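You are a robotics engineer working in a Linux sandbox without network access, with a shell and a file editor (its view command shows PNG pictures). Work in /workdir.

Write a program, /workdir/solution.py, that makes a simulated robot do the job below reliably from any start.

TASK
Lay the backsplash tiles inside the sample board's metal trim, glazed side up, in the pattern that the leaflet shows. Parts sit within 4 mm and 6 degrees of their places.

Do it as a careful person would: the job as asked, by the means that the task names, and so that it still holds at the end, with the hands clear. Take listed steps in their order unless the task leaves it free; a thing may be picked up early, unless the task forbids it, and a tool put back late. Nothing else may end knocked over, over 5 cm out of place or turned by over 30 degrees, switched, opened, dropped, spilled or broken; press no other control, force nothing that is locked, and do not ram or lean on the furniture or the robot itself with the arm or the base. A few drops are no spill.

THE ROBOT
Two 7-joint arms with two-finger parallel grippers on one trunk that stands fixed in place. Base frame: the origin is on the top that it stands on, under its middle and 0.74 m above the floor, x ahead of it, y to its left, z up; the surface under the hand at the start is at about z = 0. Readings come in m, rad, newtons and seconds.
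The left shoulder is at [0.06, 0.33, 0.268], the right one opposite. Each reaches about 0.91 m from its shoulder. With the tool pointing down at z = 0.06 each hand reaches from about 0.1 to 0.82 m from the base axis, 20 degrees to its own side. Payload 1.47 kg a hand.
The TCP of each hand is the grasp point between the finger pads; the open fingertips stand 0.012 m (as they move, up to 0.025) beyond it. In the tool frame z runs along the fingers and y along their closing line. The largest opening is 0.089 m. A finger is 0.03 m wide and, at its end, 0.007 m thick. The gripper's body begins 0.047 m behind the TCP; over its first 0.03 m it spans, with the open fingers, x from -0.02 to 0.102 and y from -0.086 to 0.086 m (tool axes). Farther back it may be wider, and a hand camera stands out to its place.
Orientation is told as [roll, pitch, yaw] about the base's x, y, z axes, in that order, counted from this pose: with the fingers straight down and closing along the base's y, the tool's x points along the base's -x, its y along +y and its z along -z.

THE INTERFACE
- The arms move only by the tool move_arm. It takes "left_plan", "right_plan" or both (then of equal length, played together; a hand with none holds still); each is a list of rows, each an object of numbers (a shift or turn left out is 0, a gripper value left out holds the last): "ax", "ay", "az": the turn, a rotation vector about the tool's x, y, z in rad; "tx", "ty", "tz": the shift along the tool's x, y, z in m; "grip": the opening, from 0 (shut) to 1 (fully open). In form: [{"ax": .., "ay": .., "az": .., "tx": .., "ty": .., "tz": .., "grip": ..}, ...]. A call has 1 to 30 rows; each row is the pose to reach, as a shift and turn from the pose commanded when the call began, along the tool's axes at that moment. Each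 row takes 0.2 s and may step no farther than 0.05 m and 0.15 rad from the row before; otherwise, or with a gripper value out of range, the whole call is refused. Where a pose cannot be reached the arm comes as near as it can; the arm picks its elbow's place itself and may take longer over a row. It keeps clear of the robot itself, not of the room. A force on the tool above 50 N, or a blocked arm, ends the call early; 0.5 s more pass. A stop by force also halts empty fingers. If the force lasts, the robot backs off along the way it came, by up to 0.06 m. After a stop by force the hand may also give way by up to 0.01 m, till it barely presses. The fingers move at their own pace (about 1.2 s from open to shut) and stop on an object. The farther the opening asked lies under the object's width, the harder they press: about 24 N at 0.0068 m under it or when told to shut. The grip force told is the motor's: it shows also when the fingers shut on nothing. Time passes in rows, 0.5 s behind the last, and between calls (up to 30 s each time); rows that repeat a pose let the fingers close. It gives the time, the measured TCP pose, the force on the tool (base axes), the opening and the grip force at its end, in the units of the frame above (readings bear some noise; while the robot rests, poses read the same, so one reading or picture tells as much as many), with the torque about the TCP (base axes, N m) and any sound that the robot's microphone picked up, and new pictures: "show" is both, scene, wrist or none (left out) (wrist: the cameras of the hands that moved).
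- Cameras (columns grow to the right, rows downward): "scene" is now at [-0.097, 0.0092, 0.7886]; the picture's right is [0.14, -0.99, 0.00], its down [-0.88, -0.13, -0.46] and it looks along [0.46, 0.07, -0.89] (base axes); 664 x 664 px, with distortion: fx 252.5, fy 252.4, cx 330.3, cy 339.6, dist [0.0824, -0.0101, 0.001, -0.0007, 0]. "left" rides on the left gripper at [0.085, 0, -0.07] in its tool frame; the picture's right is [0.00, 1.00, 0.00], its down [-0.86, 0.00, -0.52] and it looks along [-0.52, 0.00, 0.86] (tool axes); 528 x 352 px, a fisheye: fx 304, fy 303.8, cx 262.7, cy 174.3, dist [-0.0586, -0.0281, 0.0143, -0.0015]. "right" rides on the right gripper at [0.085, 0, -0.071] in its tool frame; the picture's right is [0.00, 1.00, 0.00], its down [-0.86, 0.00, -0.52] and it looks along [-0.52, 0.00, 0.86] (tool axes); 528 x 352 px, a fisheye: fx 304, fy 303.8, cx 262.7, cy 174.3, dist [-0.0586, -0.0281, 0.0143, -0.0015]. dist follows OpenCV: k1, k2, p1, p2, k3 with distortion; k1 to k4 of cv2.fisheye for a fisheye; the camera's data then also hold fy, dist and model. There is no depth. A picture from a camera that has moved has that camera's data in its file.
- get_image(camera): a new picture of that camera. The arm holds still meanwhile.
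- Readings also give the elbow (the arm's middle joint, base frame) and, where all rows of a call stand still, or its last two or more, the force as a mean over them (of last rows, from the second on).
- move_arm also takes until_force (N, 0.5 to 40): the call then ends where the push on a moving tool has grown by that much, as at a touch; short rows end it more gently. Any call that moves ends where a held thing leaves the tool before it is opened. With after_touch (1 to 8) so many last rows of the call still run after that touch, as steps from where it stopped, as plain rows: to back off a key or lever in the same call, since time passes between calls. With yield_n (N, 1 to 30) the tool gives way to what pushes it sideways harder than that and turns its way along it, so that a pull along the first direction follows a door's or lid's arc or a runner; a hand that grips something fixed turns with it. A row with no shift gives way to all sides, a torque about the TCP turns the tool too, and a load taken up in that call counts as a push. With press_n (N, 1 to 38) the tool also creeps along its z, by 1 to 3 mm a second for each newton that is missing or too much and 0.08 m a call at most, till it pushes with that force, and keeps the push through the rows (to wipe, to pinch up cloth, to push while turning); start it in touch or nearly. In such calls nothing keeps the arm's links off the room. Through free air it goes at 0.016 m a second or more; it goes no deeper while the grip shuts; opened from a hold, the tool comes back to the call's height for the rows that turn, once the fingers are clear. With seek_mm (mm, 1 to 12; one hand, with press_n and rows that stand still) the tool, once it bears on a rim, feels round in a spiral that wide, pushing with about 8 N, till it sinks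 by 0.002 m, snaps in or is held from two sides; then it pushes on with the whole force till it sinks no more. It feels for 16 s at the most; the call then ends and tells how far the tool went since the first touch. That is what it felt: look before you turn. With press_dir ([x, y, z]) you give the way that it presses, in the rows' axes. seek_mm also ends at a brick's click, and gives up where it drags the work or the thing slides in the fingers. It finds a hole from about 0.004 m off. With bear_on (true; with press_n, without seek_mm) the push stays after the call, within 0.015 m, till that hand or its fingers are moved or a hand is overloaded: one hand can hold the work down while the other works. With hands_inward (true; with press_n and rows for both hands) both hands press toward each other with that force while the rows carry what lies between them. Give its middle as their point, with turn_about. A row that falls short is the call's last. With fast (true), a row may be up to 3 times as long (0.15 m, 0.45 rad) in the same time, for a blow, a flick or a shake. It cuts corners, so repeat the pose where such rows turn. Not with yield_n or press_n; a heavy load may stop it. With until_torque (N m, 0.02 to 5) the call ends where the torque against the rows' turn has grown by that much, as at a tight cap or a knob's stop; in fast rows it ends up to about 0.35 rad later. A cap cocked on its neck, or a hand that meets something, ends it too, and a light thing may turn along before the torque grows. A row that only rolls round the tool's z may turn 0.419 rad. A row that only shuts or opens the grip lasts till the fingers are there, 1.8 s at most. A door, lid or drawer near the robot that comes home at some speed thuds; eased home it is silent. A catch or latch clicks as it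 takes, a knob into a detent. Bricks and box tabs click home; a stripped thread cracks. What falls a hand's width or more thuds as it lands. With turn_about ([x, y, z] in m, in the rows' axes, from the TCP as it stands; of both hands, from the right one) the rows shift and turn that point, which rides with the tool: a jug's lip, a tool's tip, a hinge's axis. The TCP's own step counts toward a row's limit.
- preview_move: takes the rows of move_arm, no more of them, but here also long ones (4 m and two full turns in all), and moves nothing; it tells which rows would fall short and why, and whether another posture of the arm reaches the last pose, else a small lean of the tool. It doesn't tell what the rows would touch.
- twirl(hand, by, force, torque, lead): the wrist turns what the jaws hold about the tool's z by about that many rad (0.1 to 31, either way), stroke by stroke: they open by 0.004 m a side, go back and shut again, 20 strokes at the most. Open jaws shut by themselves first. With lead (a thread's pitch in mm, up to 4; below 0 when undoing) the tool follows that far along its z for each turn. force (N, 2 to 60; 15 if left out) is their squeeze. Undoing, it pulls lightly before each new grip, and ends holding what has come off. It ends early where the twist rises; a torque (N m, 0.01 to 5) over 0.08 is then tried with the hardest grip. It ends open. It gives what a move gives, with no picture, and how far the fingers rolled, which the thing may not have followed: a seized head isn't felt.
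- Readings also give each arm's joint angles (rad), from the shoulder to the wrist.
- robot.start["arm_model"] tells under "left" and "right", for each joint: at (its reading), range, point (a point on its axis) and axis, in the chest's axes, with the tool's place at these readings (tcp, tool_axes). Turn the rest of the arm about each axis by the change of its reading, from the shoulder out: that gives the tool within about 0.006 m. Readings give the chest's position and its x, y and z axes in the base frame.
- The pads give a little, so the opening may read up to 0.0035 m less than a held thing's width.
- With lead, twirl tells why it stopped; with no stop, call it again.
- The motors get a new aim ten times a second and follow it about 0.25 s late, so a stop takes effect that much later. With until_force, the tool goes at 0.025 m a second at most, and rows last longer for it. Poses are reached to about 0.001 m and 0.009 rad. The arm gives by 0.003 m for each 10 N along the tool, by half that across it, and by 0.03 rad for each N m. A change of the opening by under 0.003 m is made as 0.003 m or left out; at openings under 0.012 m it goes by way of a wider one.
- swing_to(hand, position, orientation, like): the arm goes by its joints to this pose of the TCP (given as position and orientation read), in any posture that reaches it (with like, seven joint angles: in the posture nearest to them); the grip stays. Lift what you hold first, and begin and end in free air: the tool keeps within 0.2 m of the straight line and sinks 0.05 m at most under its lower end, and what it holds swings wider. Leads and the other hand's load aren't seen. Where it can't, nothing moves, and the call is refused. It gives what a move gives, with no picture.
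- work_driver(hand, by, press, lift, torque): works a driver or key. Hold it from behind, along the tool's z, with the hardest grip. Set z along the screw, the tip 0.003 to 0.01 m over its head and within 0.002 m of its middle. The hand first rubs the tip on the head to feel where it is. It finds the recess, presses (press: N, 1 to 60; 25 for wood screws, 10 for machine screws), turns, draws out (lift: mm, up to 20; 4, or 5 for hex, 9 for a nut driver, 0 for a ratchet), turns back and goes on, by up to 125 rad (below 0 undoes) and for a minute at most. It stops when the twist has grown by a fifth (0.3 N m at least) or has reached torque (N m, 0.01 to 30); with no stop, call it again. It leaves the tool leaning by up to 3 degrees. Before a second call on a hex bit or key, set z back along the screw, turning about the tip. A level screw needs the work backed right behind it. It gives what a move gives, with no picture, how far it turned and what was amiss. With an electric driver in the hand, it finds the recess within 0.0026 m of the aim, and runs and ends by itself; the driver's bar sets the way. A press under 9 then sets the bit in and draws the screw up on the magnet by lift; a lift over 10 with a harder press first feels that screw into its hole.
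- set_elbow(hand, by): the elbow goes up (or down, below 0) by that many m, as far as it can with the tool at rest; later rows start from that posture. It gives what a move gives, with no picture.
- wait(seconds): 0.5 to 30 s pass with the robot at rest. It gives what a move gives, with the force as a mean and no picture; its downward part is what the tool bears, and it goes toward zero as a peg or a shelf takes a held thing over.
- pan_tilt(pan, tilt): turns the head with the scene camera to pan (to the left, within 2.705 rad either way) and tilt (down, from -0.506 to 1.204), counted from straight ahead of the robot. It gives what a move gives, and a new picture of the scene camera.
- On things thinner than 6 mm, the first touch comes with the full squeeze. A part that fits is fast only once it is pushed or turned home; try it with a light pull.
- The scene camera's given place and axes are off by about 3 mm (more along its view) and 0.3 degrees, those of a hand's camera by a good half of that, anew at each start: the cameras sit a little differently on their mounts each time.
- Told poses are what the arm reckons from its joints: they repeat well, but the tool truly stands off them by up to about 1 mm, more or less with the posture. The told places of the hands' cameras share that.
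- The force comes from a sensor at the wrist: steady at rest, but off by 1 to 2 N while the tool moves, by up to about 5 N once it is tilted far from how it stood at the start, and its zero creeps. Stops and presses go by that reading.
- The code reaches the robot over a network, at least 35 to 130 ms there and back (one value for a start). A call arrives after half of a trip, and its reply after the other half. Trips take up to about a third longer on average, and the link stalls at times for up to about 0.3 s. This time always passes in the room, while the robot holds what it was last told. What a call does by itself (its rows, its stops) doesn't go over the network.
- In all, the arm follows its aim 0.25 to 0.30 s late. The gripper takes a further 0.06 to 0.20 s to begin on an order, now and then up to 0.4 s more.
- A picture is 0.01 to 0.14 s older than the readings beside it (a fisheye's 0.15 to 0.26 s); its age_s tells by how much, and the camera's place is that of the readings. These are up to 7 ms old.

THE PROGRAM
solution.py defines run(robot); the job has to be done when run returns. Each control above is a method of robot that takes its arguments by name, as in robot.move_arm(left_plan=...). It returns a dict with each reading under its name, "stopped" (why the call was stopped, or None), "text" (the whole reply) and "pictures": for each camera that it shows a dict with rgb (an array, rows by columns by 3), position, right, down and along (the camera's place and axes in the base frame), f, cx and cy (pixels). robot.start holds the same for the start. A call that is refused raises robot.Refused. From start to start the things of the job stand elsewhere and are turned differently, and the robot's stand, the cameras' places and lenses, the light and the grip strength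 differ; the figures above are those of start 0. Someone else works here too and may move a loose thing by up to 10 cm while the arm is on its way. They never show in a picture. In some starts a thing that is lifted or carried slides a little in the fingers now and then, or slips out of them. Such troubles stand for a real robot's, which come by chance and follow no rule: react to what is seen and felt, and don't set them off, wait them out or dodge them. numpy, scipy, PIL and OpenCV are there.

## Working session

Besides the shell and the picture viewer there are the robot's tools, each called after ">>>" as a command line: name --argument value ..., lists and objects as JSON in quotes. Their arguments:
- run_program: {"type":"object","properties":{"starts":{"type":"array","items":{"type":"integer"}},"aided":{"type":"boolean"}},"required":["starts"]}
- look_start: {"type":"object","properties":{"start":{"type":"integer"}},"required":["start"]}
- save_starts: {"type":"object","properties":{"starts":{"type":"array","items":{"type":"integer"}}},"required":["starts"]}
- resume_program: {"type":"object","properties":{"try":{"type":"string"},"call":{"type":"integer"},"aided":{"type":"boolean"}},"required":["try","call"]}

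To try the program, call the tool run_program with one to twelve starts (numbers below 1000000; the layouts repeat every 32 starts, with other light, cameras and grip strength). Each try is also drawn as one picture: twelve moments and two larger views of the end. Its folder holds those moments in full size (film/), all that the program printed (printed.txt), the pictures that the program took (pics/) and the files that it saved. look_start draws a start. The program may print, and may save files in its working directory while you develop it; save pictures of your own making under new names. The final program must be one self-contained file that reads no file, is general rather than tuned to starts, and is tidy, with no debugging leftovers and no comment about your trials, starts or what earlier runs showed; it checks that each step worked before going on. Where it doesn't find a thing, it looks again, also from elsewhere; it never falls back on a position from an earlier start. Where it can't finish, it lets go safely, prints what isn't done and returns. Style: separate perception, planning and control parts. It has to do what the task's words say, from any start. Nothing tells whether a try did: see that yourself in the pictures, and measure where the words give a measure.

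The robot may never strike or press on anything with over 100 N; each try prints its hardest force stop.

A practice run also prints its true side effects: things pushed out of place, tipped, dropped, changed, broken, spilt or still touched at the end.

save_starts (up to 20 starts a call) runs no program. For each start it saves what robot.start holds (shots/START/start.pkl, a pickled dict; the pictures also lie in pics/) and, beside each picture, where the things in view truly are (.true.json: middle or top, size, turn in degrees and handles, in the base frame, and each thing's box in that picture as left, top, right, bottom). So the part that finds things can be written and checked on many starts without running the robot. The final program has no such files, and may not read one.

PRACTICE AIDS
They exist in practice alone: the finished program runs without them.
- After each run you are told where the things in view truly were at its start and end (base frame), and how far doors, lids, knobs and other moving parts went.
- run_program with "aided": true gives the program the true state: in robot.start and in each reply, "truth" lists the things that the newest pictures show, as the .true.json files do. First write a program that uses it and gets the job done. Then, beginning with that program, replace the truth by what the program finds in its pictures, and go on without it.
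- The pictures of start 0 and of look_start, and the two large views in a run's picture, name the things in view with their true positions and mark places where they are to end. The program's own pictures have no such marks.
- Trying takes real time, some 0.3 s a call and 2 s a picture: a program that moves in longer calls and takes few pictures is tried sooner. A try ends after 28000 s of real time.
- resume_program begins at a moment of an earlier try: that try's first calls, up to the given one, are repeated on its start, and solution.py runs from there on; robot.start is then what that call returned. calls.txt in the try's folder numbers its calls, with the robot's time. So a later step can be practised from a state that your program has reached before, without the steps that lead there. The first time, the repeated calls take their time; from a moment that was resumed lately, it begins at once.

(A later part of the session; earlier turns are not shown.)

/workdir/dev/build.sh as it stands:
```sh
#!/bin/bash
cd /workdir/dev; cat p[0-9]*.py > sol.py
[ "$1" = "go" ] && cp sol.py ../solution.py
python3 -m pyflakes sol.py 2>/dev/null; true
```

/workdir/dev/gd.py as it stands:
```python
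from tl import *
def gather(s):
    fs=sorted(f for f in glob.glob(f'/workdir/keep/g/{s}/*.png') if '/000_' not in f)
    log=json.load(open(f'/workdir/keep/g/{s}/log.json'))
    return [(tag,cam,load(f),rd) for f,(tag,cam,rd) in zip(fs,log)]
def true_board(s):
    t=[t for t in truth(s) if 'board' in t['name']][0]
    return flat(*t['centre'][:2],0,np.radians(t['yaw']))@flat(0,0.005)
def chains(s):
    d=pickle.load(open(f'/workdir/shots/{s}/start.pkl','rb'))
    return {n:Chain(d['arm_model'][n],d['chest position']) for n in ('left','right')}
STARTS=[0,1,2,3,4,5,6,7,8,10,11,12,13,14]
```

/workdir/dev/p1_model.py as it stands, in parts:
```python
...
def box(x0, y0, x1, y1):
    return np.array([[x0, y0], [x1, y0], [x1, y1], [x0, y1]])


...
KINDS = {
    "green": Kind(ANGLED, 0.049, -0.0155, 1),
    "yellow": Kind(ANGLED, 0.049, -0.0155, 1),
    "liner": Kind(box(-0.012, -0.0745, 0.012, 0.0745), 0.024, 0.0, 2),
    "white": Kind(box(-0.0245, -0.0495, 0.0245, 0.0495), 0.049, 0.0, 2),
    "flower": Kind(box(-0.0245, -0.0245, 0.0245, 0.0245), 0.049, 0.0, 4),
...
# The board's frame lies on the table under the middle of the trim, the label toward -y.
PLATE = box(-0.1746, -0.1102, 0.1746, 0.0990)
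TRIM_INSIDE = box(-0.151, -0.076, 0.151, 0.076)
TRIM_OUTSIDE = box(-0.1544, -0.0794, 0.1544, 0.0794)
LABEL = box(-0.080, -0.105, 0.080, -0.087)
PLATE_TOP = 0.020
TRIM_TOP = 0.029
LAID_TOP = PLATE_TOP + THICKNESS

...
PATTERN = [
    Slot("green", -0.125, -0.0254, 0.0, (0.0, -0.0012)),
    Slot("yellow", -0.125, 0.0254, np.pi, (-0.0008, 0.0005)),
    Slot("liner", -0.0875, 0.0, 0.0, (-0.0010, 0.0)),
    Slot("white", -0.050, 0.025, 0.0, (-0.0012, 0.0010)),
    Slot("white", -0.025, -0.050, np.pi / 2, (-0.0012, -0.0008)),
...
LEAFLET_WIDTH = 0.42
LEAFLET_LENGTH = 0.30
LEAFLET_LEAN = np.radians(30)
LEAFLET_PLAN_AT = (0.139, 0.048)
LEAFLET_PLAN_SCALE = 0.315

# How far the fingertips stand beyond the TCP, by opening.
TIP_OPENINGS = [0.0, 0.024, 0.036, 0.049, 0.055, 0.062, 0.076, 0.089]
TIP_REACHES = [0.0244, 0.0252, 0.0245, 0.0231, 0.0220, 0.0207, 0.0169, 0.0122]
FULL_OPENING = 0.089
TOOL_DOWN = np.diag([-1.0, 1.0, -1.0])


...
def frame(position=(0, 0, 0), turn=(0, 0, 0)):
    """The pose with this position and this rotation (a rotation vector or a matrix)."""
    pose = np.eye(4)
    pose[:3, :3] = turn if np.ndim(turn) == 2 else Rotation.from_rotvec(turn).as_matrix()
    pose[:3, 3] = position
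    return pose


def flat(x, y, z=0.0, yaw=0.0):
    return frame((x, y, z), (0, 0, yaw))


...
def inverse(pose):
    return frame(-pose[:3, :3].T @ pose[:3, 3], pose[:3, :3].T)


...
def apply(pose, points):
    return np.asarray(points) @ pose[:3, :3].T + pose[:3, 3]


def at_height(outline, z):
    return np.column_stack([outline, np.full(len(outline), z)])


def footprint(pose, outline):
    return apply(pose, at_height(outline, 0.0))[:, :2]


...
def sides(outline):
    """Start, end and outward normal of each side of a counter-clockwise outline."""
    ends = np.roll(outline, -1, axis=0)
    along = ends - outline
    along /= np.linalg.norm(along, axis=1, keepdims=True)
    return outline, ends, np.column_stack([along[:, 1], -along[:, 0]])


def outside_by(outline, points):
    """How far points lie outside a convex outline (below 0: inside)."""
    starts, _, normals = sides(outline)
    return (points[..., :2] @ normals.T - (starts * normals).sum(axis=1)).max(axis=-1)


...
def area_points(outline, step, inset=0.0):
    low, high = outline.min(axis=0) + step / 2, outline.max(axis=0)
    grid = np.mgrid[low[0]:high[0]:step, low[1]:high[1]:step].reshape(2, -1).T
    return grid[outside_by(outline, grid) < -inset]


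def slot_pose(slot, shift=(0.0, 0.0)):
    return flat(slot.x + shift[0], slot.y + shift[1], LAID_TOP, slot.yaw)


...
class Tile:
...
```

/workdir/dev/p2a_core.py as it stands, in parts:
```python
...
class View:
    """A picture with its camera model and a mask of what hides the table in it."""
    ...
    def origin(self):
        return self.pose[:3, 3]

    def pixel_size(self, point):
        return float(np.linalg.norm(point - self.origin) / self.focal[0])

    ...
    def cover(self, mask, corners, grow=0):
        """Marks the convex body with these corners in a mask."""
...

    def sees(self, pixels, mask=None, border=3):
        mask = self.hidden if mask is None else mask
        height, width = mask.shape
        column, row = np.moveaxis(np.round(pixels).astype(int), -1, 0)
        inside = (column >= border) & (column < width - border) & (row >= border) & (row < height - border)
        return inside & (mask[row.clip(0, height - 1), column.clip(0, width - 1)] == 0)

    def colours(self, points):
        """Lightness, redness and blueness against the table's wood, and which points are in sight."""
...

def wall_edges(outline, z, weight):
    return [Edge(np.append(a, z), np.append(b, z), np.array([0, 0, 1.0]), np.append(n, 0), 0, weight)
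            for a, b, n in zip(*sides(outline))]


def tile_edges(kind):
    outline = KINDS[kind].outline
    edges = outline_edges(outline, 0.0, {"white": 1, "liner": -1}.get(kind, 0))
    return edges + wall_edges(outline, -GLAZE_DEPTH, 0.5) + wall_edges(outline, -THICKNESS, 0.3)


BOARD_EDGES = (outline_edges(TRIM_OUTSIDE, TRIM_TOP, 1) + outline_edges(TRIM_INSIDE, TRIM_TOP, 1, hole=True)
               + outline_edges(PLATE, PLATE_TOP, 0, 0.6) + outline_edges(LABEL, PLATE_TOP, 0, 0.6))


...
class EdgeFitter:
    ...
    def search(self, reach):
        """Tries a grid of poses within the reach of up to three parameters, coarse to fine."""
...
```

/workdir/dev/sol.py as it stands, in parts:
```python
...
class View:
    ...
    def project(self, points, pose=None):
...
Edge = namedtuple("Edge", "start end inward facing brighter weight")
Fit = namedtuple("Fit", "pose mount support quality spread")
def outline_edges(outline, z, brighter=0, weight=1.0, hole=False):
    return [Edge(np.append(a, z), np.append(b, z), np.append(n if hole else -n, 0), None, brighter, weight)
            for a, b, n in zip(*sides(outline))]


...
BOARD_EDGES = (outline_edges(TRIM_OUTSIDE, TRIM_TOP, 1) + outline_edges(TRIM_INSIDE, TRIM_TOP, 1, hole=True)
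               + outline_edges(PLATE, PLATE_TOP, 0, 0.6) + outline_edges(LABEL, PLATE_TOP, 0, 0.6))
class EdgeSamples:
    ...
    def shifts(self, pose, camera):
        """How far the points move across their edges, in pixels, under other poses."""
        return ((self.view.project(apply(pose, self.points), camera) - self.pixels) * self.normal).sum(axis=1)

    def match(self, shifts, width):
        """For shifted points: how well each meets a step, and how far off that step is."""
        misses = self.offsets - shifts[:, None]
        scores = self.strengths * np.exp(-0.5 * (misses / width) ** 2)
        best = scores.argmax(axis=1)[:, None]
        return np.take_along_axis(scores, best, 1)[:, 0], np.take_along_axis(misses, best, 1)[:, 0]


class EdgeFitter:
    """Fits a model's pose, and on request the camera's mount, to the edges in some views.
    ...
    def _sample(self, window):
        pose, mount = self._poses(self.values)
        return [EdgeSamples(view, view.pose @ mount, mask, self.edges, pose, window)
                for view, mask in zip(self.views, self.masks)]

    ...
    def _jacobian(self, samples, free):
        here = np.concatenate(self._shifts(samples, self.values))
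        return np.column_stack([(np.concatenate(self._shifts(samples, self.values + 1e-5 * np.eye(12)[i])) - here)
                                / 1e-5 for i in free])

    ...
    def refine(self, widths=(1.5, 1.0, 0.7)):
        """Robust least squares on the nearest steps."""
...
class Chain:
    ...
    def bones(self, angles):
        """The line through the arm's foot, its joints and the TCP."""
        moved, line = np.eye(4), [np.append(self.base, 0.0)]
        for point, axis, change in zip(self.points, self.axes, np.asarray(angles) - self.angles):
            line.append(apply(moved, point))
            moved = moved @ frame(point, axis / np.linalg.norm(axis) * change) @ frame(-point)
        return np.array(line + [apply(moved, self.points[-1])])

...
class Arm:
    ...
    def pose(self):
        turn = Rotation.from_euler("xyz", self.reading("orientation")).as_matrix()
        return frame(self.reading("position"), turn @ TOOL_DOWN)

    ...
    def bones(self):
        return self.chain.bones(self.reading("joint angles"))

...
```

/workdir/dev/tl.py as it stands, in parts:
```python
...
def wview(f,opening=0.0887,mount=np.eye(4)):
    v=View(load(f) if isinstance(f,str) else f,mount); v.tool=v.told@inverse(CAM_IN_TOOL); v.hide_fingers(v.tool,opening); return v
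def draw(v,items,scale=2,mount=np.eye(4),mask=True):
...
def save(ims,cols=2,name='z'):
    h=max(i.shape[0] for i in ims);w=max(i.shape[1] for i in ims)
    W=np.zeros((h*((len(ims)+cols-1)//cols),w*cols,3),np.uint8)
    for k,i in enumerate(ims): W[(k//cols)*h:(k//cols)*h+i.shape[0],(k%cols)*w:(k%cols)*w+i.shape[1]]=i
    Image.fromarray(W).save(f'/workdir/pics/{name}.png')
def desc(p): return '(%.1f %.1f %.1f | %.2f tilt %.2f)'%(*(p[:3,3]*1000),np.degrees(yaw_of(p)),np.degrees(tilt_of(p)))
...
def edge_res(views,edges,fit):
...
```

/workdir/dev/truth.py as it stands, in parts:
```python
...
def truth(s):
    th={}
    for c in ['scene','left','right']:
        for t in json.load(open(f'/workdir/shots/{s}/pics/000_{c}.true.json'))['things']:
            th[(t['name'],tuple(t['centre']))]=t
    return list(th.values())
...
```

```bash
cd /workdir/dev; cat > t4.py <<'E'
from gd import *
SIG=[.01,.01,.0003,.001,.001,.05]+[.003]*3+[.006]*3
s=5
G=gather(s);B=true_board(s)
vs=[wview(p) for tag,cam,p,rd in G if tag=='cal' and cam=='right']
f=EdgeFitter(vs,BOARD_EDGES,B,SIG).refine((6,4,2.5,1.5,1,0.7))
save([draw(v,[(BOARD_EDGES,f.pose)],3,f.mount) for v in (vs[2],vs[4])],1)
E
python3 t4.py
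```

```text
(no output)
```

View /workdir/pics/z.png

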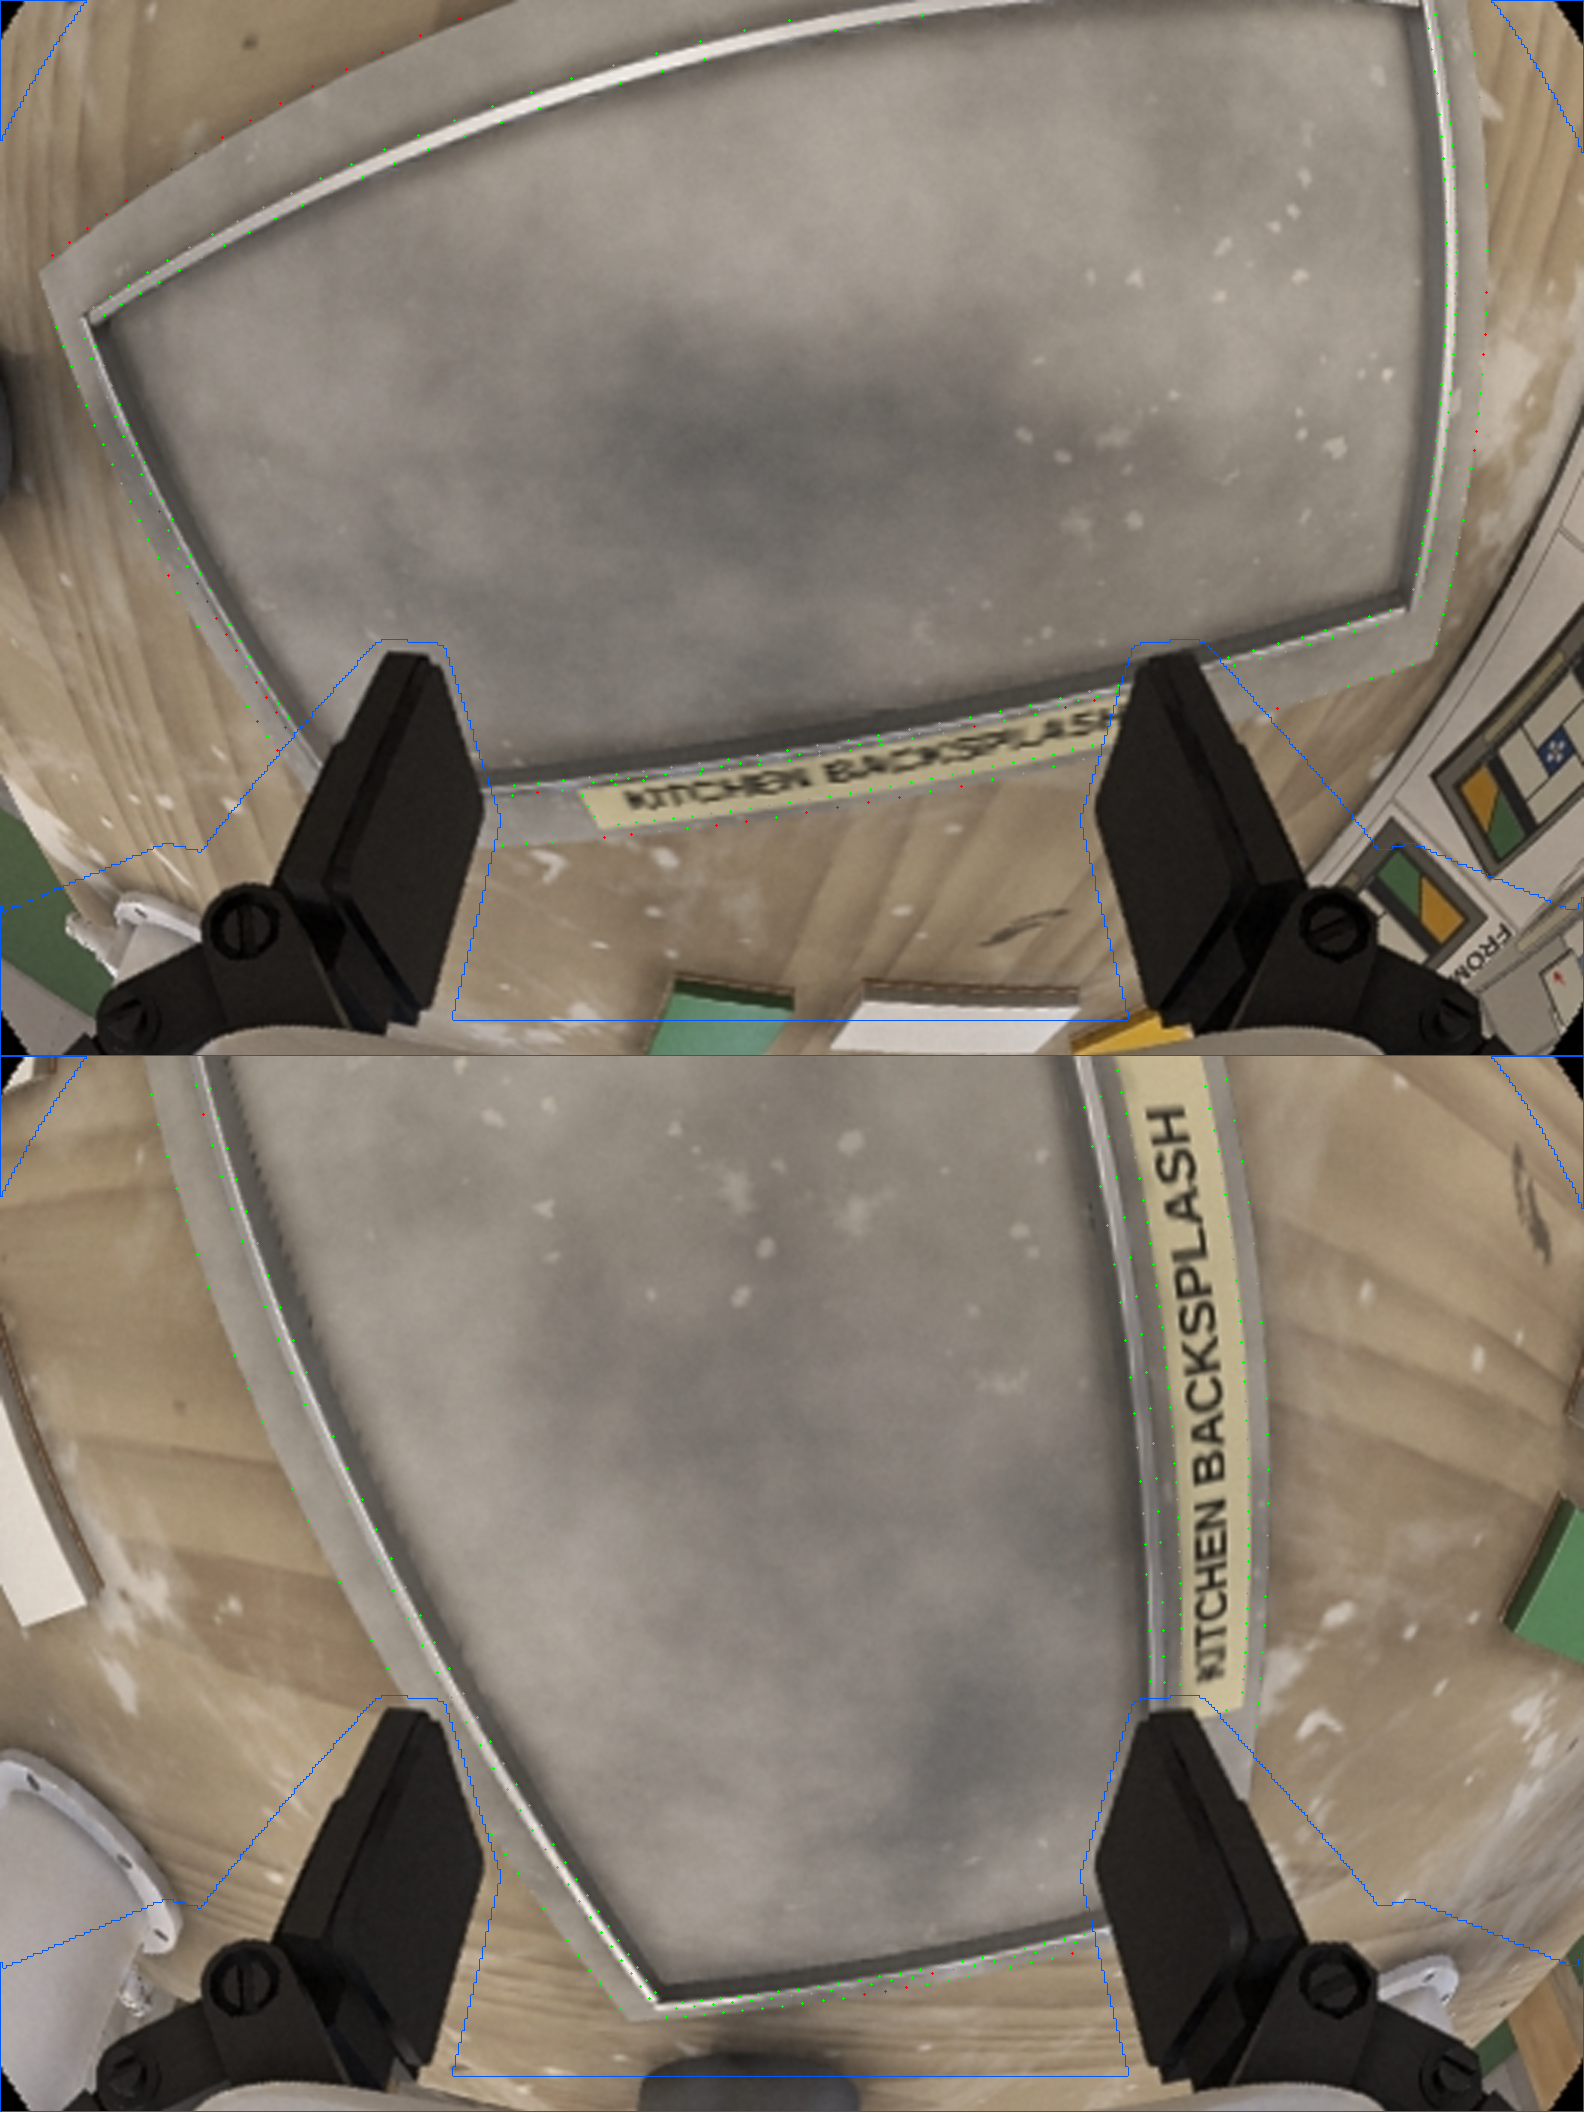

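```bash
cd /workdir/dev; cat > t5.py <<'E'
from gd import *
SIG=[.01,.01,.0003,.001,.001,.05]+[.003]*3+[.006]*3
names=['in_x','in_y','in_z','out_x','out_y','out_z','pl_x','pl_y0','pl_y1','pl_z','lb_x','lb_y0','lb_y1','lb_z','wall_x','wall_y']
g=np.array([.151,.076,.029,.1544,.0794,.029,.1746,-.1102,.099,.020,.08,-.105,-.087,.020,.151,.076])
def edges(g):
    d=dict(zip(names,g))
    wall=[Edge(np.append(a,0.020),np.append(b,0.020),np.array([0,0,1.]),np.append(-n,0),-1,0.6) for a,b,n in zip(*sides(box(-d['wall_x'],-d['wall_y'],d['wall_x'],d['wall_y'])))]
    return (outline_edges(box(-d['out_x'],-d['out_y'],d['out_x'],d['out_y']),d['out_z'],1)+outline_edges(box(-d['in_x'],-d['in_y'],d['in_x'],d['in_y']),d['in_z'],1,hole=True)
      +outline_edges(box(-d['pl_x'],d['pl_y0'],d['pl_x'],d['pl_y1']),d['pl_z'],0,0.6)+outline_edges(box(-d['lb_x'],d['lb_y0'],d['lb_x'],d['lb_y1']),d['lb_z'],0,0.6)+wall)
data=[]
for s in STARTS:
    G=gather(s)
    for arm in ('left','right'): data.append([[wview(p) for tag,cam,p,rd in G if tag=='cal' and cam==arm],true_board(s)])
for it in range(4):
    E=edges(g); mid=lambda E:np.array([(e.start+e.end)/2 for e in E])
    dE=np.array([(mid(edges(g+1e-4*np.eye(len(g))[i]))-mid(E))/1e-4 for i in range(len(g))])
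    H=np.eye(len(g))/0.003**2;b=np.zeros(len(g));M=[];RES={};PV=[]
    for vs,B in data:
        F=EdgeFitter(vs,E,B,SIG);f=F.refine((4,2.5,1.5,1,0.7));M.append(np.r_[F.values[6:9]*1000,np.degrees(F.values[9:])])
        S=F._sample(4);J=F._jacobian(S,np.arange(12))
        Gs=[np.column_stack([s.shifts(f.pose@frame(1e-5*np.eye(3)[k]),s.view.pose@f.mount)/1e-5 for k in range(3)]) for s in S]
        sc,mi=np.concatenate([s.match(np.zeros(len(s.points)),1.2) for s in S],axis=1)
        ed=np.concatenate([s.edge for s in S]);G=np.vstack(Gs)
        Jg=np.einsum('pnk,nk->np',dE[:,ed],G)
        Jv=np.zeros((len(ed),3*len(S)));o=0
        for i,x in enumerate(Gs): Jv[o:o+len(x),3*i:3*i+3]=x;o+=len(x)
        A=np.c_[J,Jv];w=sc/1.5**2
        P=np.diag(np.r_[.01,.01,.0003,.0005,.0005,.05,[.0017]*3,[.003]*3,[.0004]*Jv.shape[1]]**-2.)
        x0=np.r_[F.values,np.zeros(Jv.shape[1])]
        Haa=A.T@(A*w[:,None])+P;Hag=A.T@(Jg*w[:,None]);ba=A.T@(w*mi)-P@x0
        H+=Jg.T@(Jg*w[:,None])-Hag.T@np.linalg.solve(Haa,Hag);b+=Jg.T@(w*mi)-Hag.T@np.linalg.solve(Haa,ba)
        x=np.linalg.solve(Haa,ba);r=mi-A@x;PV.append(x[12:].reshape(-1,3))
        for e in set(ed): RES.setdefault(e//4,[]).append(np.c_[r,sc][ed==e])
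    print('mount mean',np.mean(M,0),'sd',np.std(M,0),'view sd',np.vstack(PV).std(0)*1000)
    print({k:(round(float(np.sqrt(np.average(np.vstack(v)[:,0]**2,weights=np.vstack(v)[:,1]))),2),round(float(np.vstack(v)[:,1].mean()),2)) for k,v in RES.items()})
    g=g+np.linalg.solve(H,b);print(dict(zip(names,(g*1000).round(2).tolist())))
E
python3 t5.py
```

```text
mount mean [ 0.25  1.25 -0.72  0.02  0.05  0.03] sd [1.34 0.98 1.94 0.15 0.15 0.1 ] view sd [0.18 0.17 0.17]
{np.int64(0): (0.47, 0.71), np.int64(1): (0.4, 0.92), np.int64(2): (0.34, 0.69), np.int64(3): (0.46, 0.76), np.int64(4): (0.66, 0.64)}
{'in_x': 151.1, 'in_y': 76.25, 'in_z': 27.43, 'out_x': 154.13, 'out_y': 79.44, 'out_z': 27.89, 'pl_x': 174.39, 'pl_y0': -110.4, 'pl_y1': 98.5, 'pl_z': 19.34, 'lb_x': 79.97, 'lb_y0': -104.93, 'lb_y1': -86.78, 'lb_z': 20.11, 'wall_x': 150.75, 'wall_y': 76.03}
mount mean [ 0.22  0.34  0.08 -0.06  0.06  0.04] sd [1.39 0.98 1.95 0.14 0.15 0.12] view sd [0.18 0.18 0.17]
{np.int64(0): (0.41, 0.72), np.int64(1): (0.25, 0.94), np.int64(2): (0.27, 0.7), np.int64(3): (0.24, 0.82), np.int64(4): (0.46, 0.7)}
{'in_x': 151.08, 'in_y': 76.26, 'in_z': 27.35, 'out_x': 154.04, 'out_y': 79.44, 'out_z': 27.84, 'pl_x': 174.33, 'pl_y0': -110.4, 'pl_y1': 98.44, 'pl_z': 19.34, 'lb_x': 79.85, 'lb_y0': -104.77, 'lb_y1': -86.76, 'lb_z': 20.41, 'wall_x': 150.81, 'wall_y': 76.1}
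mount mean [ 0.22  0.3   0.13 -0.07  0.06  0.04] sd [1.39 0.98 1.95 0.14 0.15 0.12] view sd [0.18 0.18 0.17]
{np.int64(0): (0.41, 0.72), np.int64(1): (0.24, 0.94), np.int64(2): (0.27, 0.7), np.int64(3): (0.21, 0.82), np.int64(4): (0.44, 0.7)}
{'in_x': 151.06, 'in_y': 76.26, 'in_z': 27.43, 'out_x': 154.01, 'out_y': 79.43, 'out_z': 27.9, 'pl_x': 174.3, 'pl_y0': -110.39, 'pl_y1': 98.42, 'pl_z': 19.43, 'lb_x': 79.82, 'lb_y0': -104.74, 'lb_y1': -86.75, 'lb_z': 20.54, 'wall_x': 150.88, 'wall_y': 76.16}
mount mean [ 0.22  0.34  0.09 -0.07  0.06  0.04] sd [1.4  0.98 1.95 0.14 0.15 0.13] view sd [0.18 0.18 0.17]
{np.int64(0): (0.41, 0.72), np.int64(1): (0.24, 0.94), np.int64(2): (0.27, 0.7), np.int64(3): (0.21, 0.82), np.int64(4): (0.44, 0.7)}
{'in_x': 151.05, 'in_y': 76.25, 'in_z': 27.49, 'out_x': 154.0, 'out_y': 79.43, 'out_z': 27.95, 'pl_x': 174.29, 'pl_y0': -110.38, 'pl_y1': 98.41, 'pl_z': 19.48, 'lb_x': 79.81, 'lb_y0': -104.73, 'lb_y1': -86.74, 'lb_z': 20.6, 'wall_x': 150.92, 'wall_y': 76.2}
```

```bash
cd /workdir/dev
python3 - <<'E'
s=open('p1_model.py').read()
s=s.replace("PLATE = box(-0.1746, -0.1102, 0.1746, 0.0990)","PLATE = box(-0.1743, -0.1104, 0.1743, 0.0984)")
s=s.replace("TRIM_INSIDE = box(-0.151, -0.076, 0.151, 0.076)","TRIM_INSIDE = box(-0.151, -0.0762, 0.151, 0.0762)")
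s=s.replace("TRIM_OUTSIDE = box(-0.1544, -0.0794, 0.1544, 0.0794)","TRIM_OUTSIDE = box(-0.154, -0.0794, 0.154, 0.0794)")
s=s.replace("LABEL = box(-0.080, -0.105, 0.080, -0.087)","LABEL = box(-0.0798, -0.1047, 0.0798, -0.0867)")
s=s.replace("TRIM_TOP = 0.029\n","TRIM_SHOULDER = 0.0277\nTRIM_TOP = 0.029\n")
s=s.replace("LEAFLET_PLAN_SCALE = 0.315\n","LEAFLET_PLAN_SCALE = 0.315\nLEAFLET_DEPTH = 0.19\n\n# The part of the table top that is searched, and the foot of the head's mast.\nTABLE = box(-0.06, -0.72, 0.76, 0.76)\nMAST_RADIUS = 0.06\nARM_FOOT_RADIUS = 0.066\n")
open('p1_model.py','w').write(s)
s=open('p2a_core.py').read()
s=s.replace('''def wall_edges(outline, z, weight):
    return [Edge(np.append(a, z), np.append(b, z), np.array([0, 0, 1.0]), np.append(n, 0), 0, weight)
            for a, b, n in zip(*sides(outline))]
''','''def wall_edges(outline, z, weight, hole=False):
    return [Edge(np.append(a, z), np.append(b, z), np.array([0, 0, 1.0]), np.append(-n if hole else n, 0),
                 -1 if hole else 0, weight) for a, b, n in zip(*sides(outline))]
''')
s=s.replace('''BOARD_EDGES = (outline_edges(TRIM_OUTSIDE, TRIM_TOP, 1) + outline_edges(TRIM_INSIDE, TRIM_TOP, 1, hole=True)
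               + outline_edges(PLATE, PLATE_TOP, 0, 0.6) + outline_edges(LABEL, PLATE_TOP, 0, 0.6))
''','''BOARD_EDGES = (outline_edges(TRIM_INSIDE, TRIM_SHOULDER, 1, hole=True)
               + outline_edges(TRIM_OUTSIDE, TRIM_SHOULDER, 1, 0.6)
               + outline_edges(PLATE, PLATE_TOP - 0.0005) + outline_edges(LABEL, PLATE_TOP + 0.0006)
               + wall_edges(TRIM_INSIDE, PLATE_TOP, 0.3, hole=True))
SHEET = frame(turn=(np.pi / 2 - LEAFLET_LEAN, 0, 0))
LEAFLET_EDGES = [edge._replace(start=apply(SHEET, edge.start), end=apply(SHEET, edge.end),
                               inward=apply(SHEET, edge.inward))
                 for edge in outline_edges(box(-LEAFLET_WIDTH / 2, 0, LEAFLET_WIDTH / 2, LEAFLET_LENGTH), 0.0, 1)]
''')
s=s.replace('''    def sees(self''','''    def hide_arm(self, bones):
        ball = 0.055 * np.vstack([np.eye(3), -np.eye(3), np.mgrid[-1:2:2, -1:2:2, -1:2:2].reshape(3, -1).T / 3 ** 0.5])
        for a, b in zip(bones, bones[1:]):
            for point in np.linspace(a, b, int(np.linalg.norm(b - a) / 0.04) + 1):
                if (point - self.origin) @ self.pose[:3, 2] > 0.15:
                    self.cover(self.hidden, point + ball)

    def sees(self''')
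open('p2a_core.py','w').write(s)
E
cat > p2b_find.py <<'E'
# ----------------------------------------------------------------------------
# Perception: finding the board, the leaflet and the tiles
# ----------------------------------------------------------------------------


def ramp(value, start, end):
    return np.clip((value - start) / (end - start), 0, 1)


def likeness(kind, colour):
    """How much colours look like a kind of tile, or like the board, from 0 to 1."""
    light, red, blue = np.moveaxis(colour, -1, 0)
    plain = ramp(red, -0.35, -0.25) * ramp(blue, 0.02, 0.1) * ramp(blue, 0.5, 0.35)
    if kind == "green":
        return ramp(red, -0.12, -0.3) * ramp(blue, 0.25, 0.1)
    if kind == "yellow":
        return ramp(blue, -0.12, -0.4) * ramp(red, -0.22, -0.08)
    if kind == "liner":
        return np.maximum(ramp(light, -0.25, -0.7) * ramp(np.hypot(red, blue - 0.1), 0.4, 0.28),
                          0.6 * plain * ramp(light, 0.15, -0.15))
    if kind == "white":
        return plain * ramp(light, -0.15, 0.5)
    if kind == "flower":
        return ramp(blue, 0.2, 0.38) * ramp(red, -0.08, -0.18)
    return ramp(np.hypot(red, blue), 0.05, 0.12)


def wood_colour(view):
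    """The colour of the bare table in this view."""
    colour, seen = view.colours(at_height(area_points(box(0.1, -0.55, 0.55, 0.55), 0.01), 0.0))
    colour = colour[seen] + view.wood
    return np.median(colour[colour[:, 2] < np.percentile(colour[:, 2], 60)], axis=0)


class Chart:
    """The colours on a rectangle in the xy plane of a frame, as one view shows them."""

    def __init__(self, view, plane, area, cell):
        low, high = area.min(axis=0), area.max(axis=0)
        self.cell = cell
        self.points = np.moveaxis(np.mgrid[low[0]:high[0]:cell, low[1]:high[1]:cell], 0, -1)
        flat_points = np.dstack([self.points, np.zeros(self.points.shape[:2])])
        self.colour, self.seen = view.colours(apply(plane, flat_points))

    def peaks(self, scores, apart, count, least):
        size = 2 * int(apart / self.cell) + 1
        cells = np.argwhere((scores == cv2.dilate(scores, np.ones((size, size)))) & (scores > least))
        return sorted(map(tuple, cells), key=lambda cell: -scores[cell])[:count]

    def blobs(self, kind, outline, symmetry, count, least=0.2):
        """Where an outline holds more of a kind's colour than its surroundings: x, y and yaw, best first."""
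        seen = self.seen.astype(np.float32)
        like = likeness(kind, self.colour).astype(np.float32) * seen + 0.3 * (1 - seen)
        margin = 3.5 * self.cell
        half = int((np.linalg.norm(outline, axis=1).max() + margin) / self.cell) + 1
        offsets = np.moveaxis(np.mgrid[-half:half + 1, -half:half + 1], 0, -1) * self.cell
        yaws = np.arange(0, 2 * np.pi / symmetry, 2.6 / half)
        scores = []
        for yaw in yaws:
            out = outside_by(footprint(flat(0, 0, 0, yaw), outline), offsets)
            inside = (out < 0) & (out > (-0.009 if kind == "flower" else -0.03))
            around = (out > 0.5 * self.cell) & (out < margin)
            scores.append(cv2.filter2D(like, -1, (inside / inside.sum() - around / around.sum()).astype(np.float32)))
        best, which = np.max(scores, axis=0), np.argmax(scores, axis=0)
        return [(*self.points[cell], yaws[which[cell]]) for cell in self.peaks(best, 0.02, count, least)]


def planar(shift, turn, height=0.0, tilt=0.0):
    """Sizes for the six parameters of a pose on the table."""
    return [shift, shift, height, tilt, tilt, turn]


def board_yaws(pose):
    """The board's pose, and the one with its label on the other side of the same plate."""
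    return pose, pose @ flat(0, PLATE[:, 1].min() + PLATE[:, 1].max(), 0, np.pi)


def find_board(views, blockers=()):
    middle = PLATE.mean(axis=0)
    fits = []
    for view in views:
        for x, y, yaw in Chart(view, flat(0, 0, PLATE_TOP), TABLE, 0.006).blobs("board", PLATE - middle, 2, 3, 0.3):
            for pose in board_yaws(flat(x, y, 0, yaw) @ flat(*-middle)):
                fitter = EdgeFitter([view], BOARD_EDGES, pose, planar(0.01, 0.1), blockers)
                fit = fitter.search(planar(0.012, 0.06)).refine()
                if np.isnan(fit.support[8:12]).sum() <= 1:
                    fits.append((np.nanmean(fit.support[:16]) + label_contrast(view, fit.pose), fit.pose))
    score, pose = max(fits, key=lambda fit: fit[0], default=(0, None))
    return pose if score > 0.5 else None


def label_contrast(view, board):
    """How much yellower the label's place is than the rim across from it."""
    blues = []
    for y in (LABEL[:, 1].mean(), (TRIM_OUTSIDE[:, 1].max() + PLATE[:, 1].max()) / 2):
        colour, seen = view.colours(apply(board, [(x, y, PLATE_TOP) for x in np.linspace(-0.07, 0.07, 15)]))
        blues.append(np.median(colour[seen, 2]) if seen.any() else np.nan)
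    return float(np.clip(np.nan_to_num(blues[1] - blues[0]), -0.15, 0.15))


def plan_picture(cell):
    """The finished board as the leaflet prints it from above."""
    shades = {"green": (-0.6, -0.4, -0.1), "yellow": (-0.2, 0.3, -0.7), "liner": (-1.2, -0.05, 0.1),
              "white": (0.0, -0.05, 0.05), "flower": (-0.4, -0.25, 0.4)}
    points = np.moveaxis(np.mgrid[-0.185:0.185:cell, -0.12:0.12:cell], 0, -1)
    picture = np.zeros((*points.shape[:2], 3), np.float32) + np.float32((0.15, -0.05, 0.1))
    picture[outside_by(PLATE, points) < 0] = (-0.7, -0.05, 0.1)
    for slot in PATTERN:
        picture[outside_by(footprint(slot_pose(slot), KINDS[slot.kind].outline), points) < 0.0005] = shades[slot.kind]
    return cv2.GaussianBlur(picture, (0, 0), 0.8)


def find_leaflet(view):
    """Finds the leaflet by its plan, which has to show the pattern that is going to be laid."""
    cell = 0.002
    plan = plan_picture(cell / LEAFLET_PLAN_SCALE)
    plan_at = apply(SHEET, (*LEAFLET_PLAN_AT, 0.0))
    fits = []
    for yaw in np.radians([-90, -75, -105]):
        plane = flat(0.55, 0, 0, yaw) @ SHEET
        chart = Chart(view, plane, box(-0.6, -0.2, 0.6, 0.3), cell)
        scores = cv2.matchTemplate(chart.colour, plan, cv2.TM_CCOEFF_NORMED)
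        for row, column in chart.peaks(scores, 0.04, 2, 0.5):
            ray = apply(plane, (*chart.points[row + plan.shape[0] // 2, column + plan.shape[1] // 2], 0)) - view.origin
            point = view.origin + ray * (plan_at[2] - view.origin[2]) / ray[2]
            fitter = EdgeFitter([view], LEAFLET_EDGES, flat(*point[:2], 0, yaw) @ flat(*-plan_at[:2]), planar(0.02, 0.2))
            fit = fitter.search(planar(0.025, 0.14)).refine()
            fits.append((fit.quality + scores[row, column], fit.pose))
    score, pose = max(fits, key=lambda fit: fit[0], default=(0, None))
    return pose if score > 1.0 else None


def leaflet_corners(leaflet):
    top = apply(SHEET, (0, LEAFLET_LENGTH, 0))
    section = ((0, 0), (top[1], top[2]), (LEAFLET_DEPTH, 0))
    return apply(leaflet, [(x * LEAFLET_WIDTH / 2, y, z) for x in (-1, 1) for y, z in section])


def judge_tile(view, kind, fit):
    """The fitted tile with a mark from 0 to 1 for its edges and its colour together."""
    outline = KINDS[kind].outline
    points = area_points(outline, 0.004, 0.003)
    if kind == "flower":
        points = points[outside_by(outline, points) > -0.009]
    colour, seen = view.colours(apply(fit.pose, at_height(points, 0.0)))
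    edges = fit.support[:len(outline)]
    if seen.mean() < 0.5 or np.isnan(edges).sum() > 1:
        return Tile(kind, fit.pose, 0.0)
    shade = np.percentile(likeness(kind, colour[seen]), 55)
    mark = (np.nanmean(edges) + np.nanmin(edges)) / 2 * ramp(shade, 0.0, 0.4) * (0.7 + 0.3 * seen.mean())
    return Tile(kind, fit.pose, float(mark * (0.8 if np.isnan(edges).any() else 1)), view.pixel_size(fit.pose[:3, 3]))


def fit_tile(view, kind, pose, reach, sigma, blockers=()):
    fit = EdgeFitter([view], tile_edges(kind), pose, sigma, blockers).search(reach).refine()
    return judge_tile(view, kind, fit)


def spot_tiles(view, kinds, area, height):
    """Candidates for tiles of these kinds that lie flat in an area, with their faces at this height."""
    chart = Chart(view, flat(0, 0, height), area, 0.003)
    return [fit_tile(view, kind, flat(x, y, height, yaw), planar(0.005, 0.2 if kind == "flower" else 0.1),
                     planar(0.01, 0.2))
            for kind in kinds
            for x, y, yaw in chart.blobs(kind, KINDS[kind].outline, KINDS[kind].symmetry, 10 if kind == "white" else 5)]


E
./build.sh
cat >> gd.py <<'E'
def survey_views(s):
    G=gather(s);C=chains(s);V=[]
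    for tag,cam,p,rd in G:
        if tag not in('rest','ahead'): continue
        v=View(p) if cam=='scene' else wview(p)
        for n in C: v.hide_arm(C[n].bones(rd[n+'_joint angles']))
        v.wood=wood_colour(v); v.name=cam+'_'+tag; V.append(v)
    return V
def true_tiles(s):
    T=[]
    for t in truth(s):
        k={'mini':'white','line':'liner','flow':'flower','angl':'angled'}.get(t['name'][:4])
        if k: T.append((k,flat(*t['centre'][:2],0.012,np.radians(t['yaw']))))
    return T
E
cat > t6.py <<'E'
from gd import *
import time
for s in STARTS:
    V=survey_views(s);t=time.time()
    b=find_board(V[:1]);t1=time.time();l=find_leaflet(V[0]);t2=time.time()
    L=[t for t in truth(s) if 'leaf' in t['name']][0];L=flat(*L['centre'][:2],0,np.radians(L['yaw']))@flat(0,-0.095)
    print(s,desc(inverse(true_board(s))@b) if b is not None else None,desc(inverse(L)@l) if l is not None else None,round(t1-t,1),round(t2-t1,1))
    if s==5: save([draw(V[0],[(BOARD_EDGES,b),(LEAFLET_EDGES,l)],2)],1)
E
python3 t6.py
```

```text
0 (1.7 -7.5 0.0 | 0.54 tilt 0.00) (-9.3 6.2 0.0 | -0.47 tilt 0.00) 0.4 0.2
1 (-0.9 4.1 0.0 | 0.17 tilt 0.00) (-2.8 8.0 0.0 | -1.08 tilt 0.00) 0.3 0.2
2 (-2.0 -6.4 0.0 | 0.74 tilt 0.00) (-3.9 -3.3 0.0 | -0.19 tilt 0.00) 0.3 0.2
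3 (-2.0 4.4 0.0 | -0.26 tilt 0.00) (2.8 16.5 0.0 | -0.29 tilt 0.00) 0.4 0.2
4 (1.0 0.9 0.0 | -0.09 tilt 0.00) (-0.6 1.5 0.0 | -0.30 tilt 0.00) 0.4 0.2
5 (1.1 -3.2 0.0 | 0.44 tilt 0.00) (6.5 15.2 0.0 | 0.50 tilt 0.00) 0.3 0.2
6 (1.9 2.7 0.0 | -0.13 tilt 0.00) (-2.9 3.2 0.0 | -0.03 tilt 0.00) 0.3 0.2
7 (4.4 2.6 0.0 | -0.31 tilt 0.00) (3.6 6.7 0.0 | -0.11 tilt 0.00) 0.3 0.2
8 (-1.7 2.6 0.0 | -0.18 tilt 0.00) (2.9 2.9 0.0 | -0.55 tilt 0.00) 0.4 0.2
10 (-1.9 7.7 0.0 | 0.01 tilt 0.00) (5.6 30.2 0.0 | -0.03 tilt 0.00) 0.3 0.2
11 (-0.5 6.7 0.0 | -0.28 tilt 0.00) (5.2 15.5 0.0 | -0.97 tilt 0.00) 0.3 0.2
12 (-0.8 6.6 0.0 | 0.56 tilt 0.00) (-3.4 11.9 0.0 | 0.23 tilt 0.00) 0.3 0.2
13 (7.8 -1.2 0.0 | -0.22 tilt 0.00) (0.3 15.1 0.0 | -1.55 tilt 0.00) 0.4 0.2
14 (-3.2 0.7 0.0 | -0.35 tilt 0.00) (3.8 17.0 0.0 | 0.09 tilt 0.00) 0.3 0.2
```

View /workdir/pics/z.png

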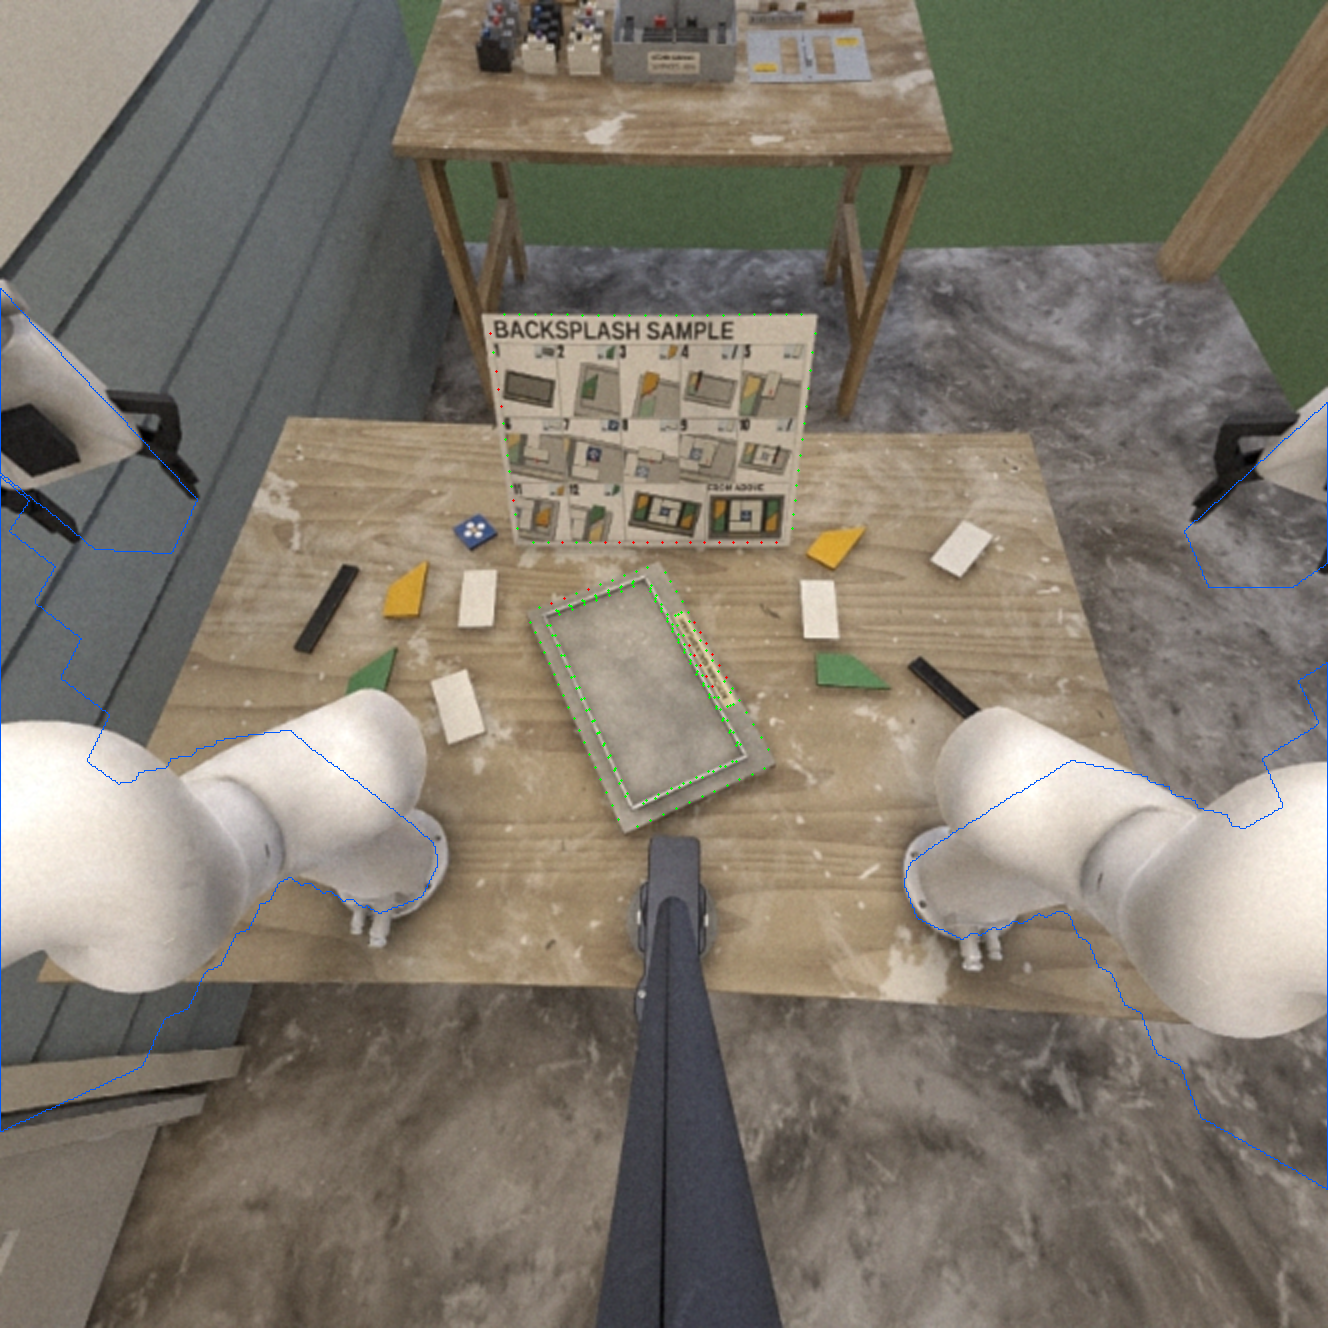

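```bash
cd /workdir/dev; cat > t7.py <<'E'
from gd import *
SIG=[.01,.01,.0003,.0005,.0005,.05]+[.002]*3+[.004]*3
print([t for t in truth(0) if 'leaf' in t['name']])
ims=[];R={}
for s in STARTS:
    G=gather(s);B=true_board(s)@flat(0,.001);V=survey_views(s)
    vs=[wview(p) for tag,cam,p,rd in G if tag=='cal' and cam=='right']
    f=EdgeFitter(vs,BOARD_EDGES,B,SIG).refine((4,2.5,1.5,1,0.7))
    fs=EdgeFitter(V[:1],BOARD_EDGES,f.pose,[0]*6+[.003]*3+[.004]*3).search([0]*6+[.012,.012]).refine()
    V[0].pose=V[0].told@fs.mount
    L=[t for t in truth(s) if 'leaf' in t['name']][0];L=flat(*L['centre'][:2],0,np.radians(L['yaw']))@flat(0,-0.095)
    for k,v in edge_res(V[:1],LEAFLET_EDGES,Fit(L,np.eye(4),0,0,0)).items(): R.setdefault(k,[]).extend(v)
    if s in(1,3,8):
      for v in (V[0],wview(G[7][2],mount=f.mount)):
        a,b=np.meshgrid(np.arange(-.25,.25,.001),np.arange(.33,-.03,-.001))
        uv=v.project(apply(L@SHEET,np.dstack([a,b,0*a]))).astype(np.float32)
        im=cv2.remap(v.rgb.astype(np.uint8),uv[...,0],uv[...,1],cv2.INTER_CUBIC)
        cv2.rectangle(im,(40,30),(460,330),(255,0,0),1);cv2.circle(im,(250+139,330-48),3,(255,0,0),-1)
        ims.append(im)
print(R);save(ims,2)
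E
python3 t7.py
```

```text
[{'name': 'leaflet', 'centre': [0.667, 0.072, 0.133], 'size': [0.42, 0.193, 0.265], 'yaw': -90.0, 'tilt': 0, 'foot_top_z': [0.0, 0.265], 'box': [142, 161, 499, 355]}]
{0: [2.61, 1.8, 2.12, 1.17, 1.97, 2.29, 1.41, 1.73, 0.26, 3.87, -0.16, 1.86, 3.23, 3.47], 1: [0.87, -1.2, -0.48, -0.89, -0.52, 0.56, 0.72, -3.89, -1.69, -2.89, -3.14, -0.67, -1.06, -2.39], 2: [1.52, -3.57, -1.11, -2.55, -2.88, 1.79, -3.72, -3.0, -1.6, -0.68, -2.42, -3.47, 1.76, 0.46], 3: [-3.65, -1.34, -2.26, -0.95, -0.23, -2.58, -3.13, 0.88, 0.58, -2.68, 0.39, -0.73, 0.21, -1.67]}
```

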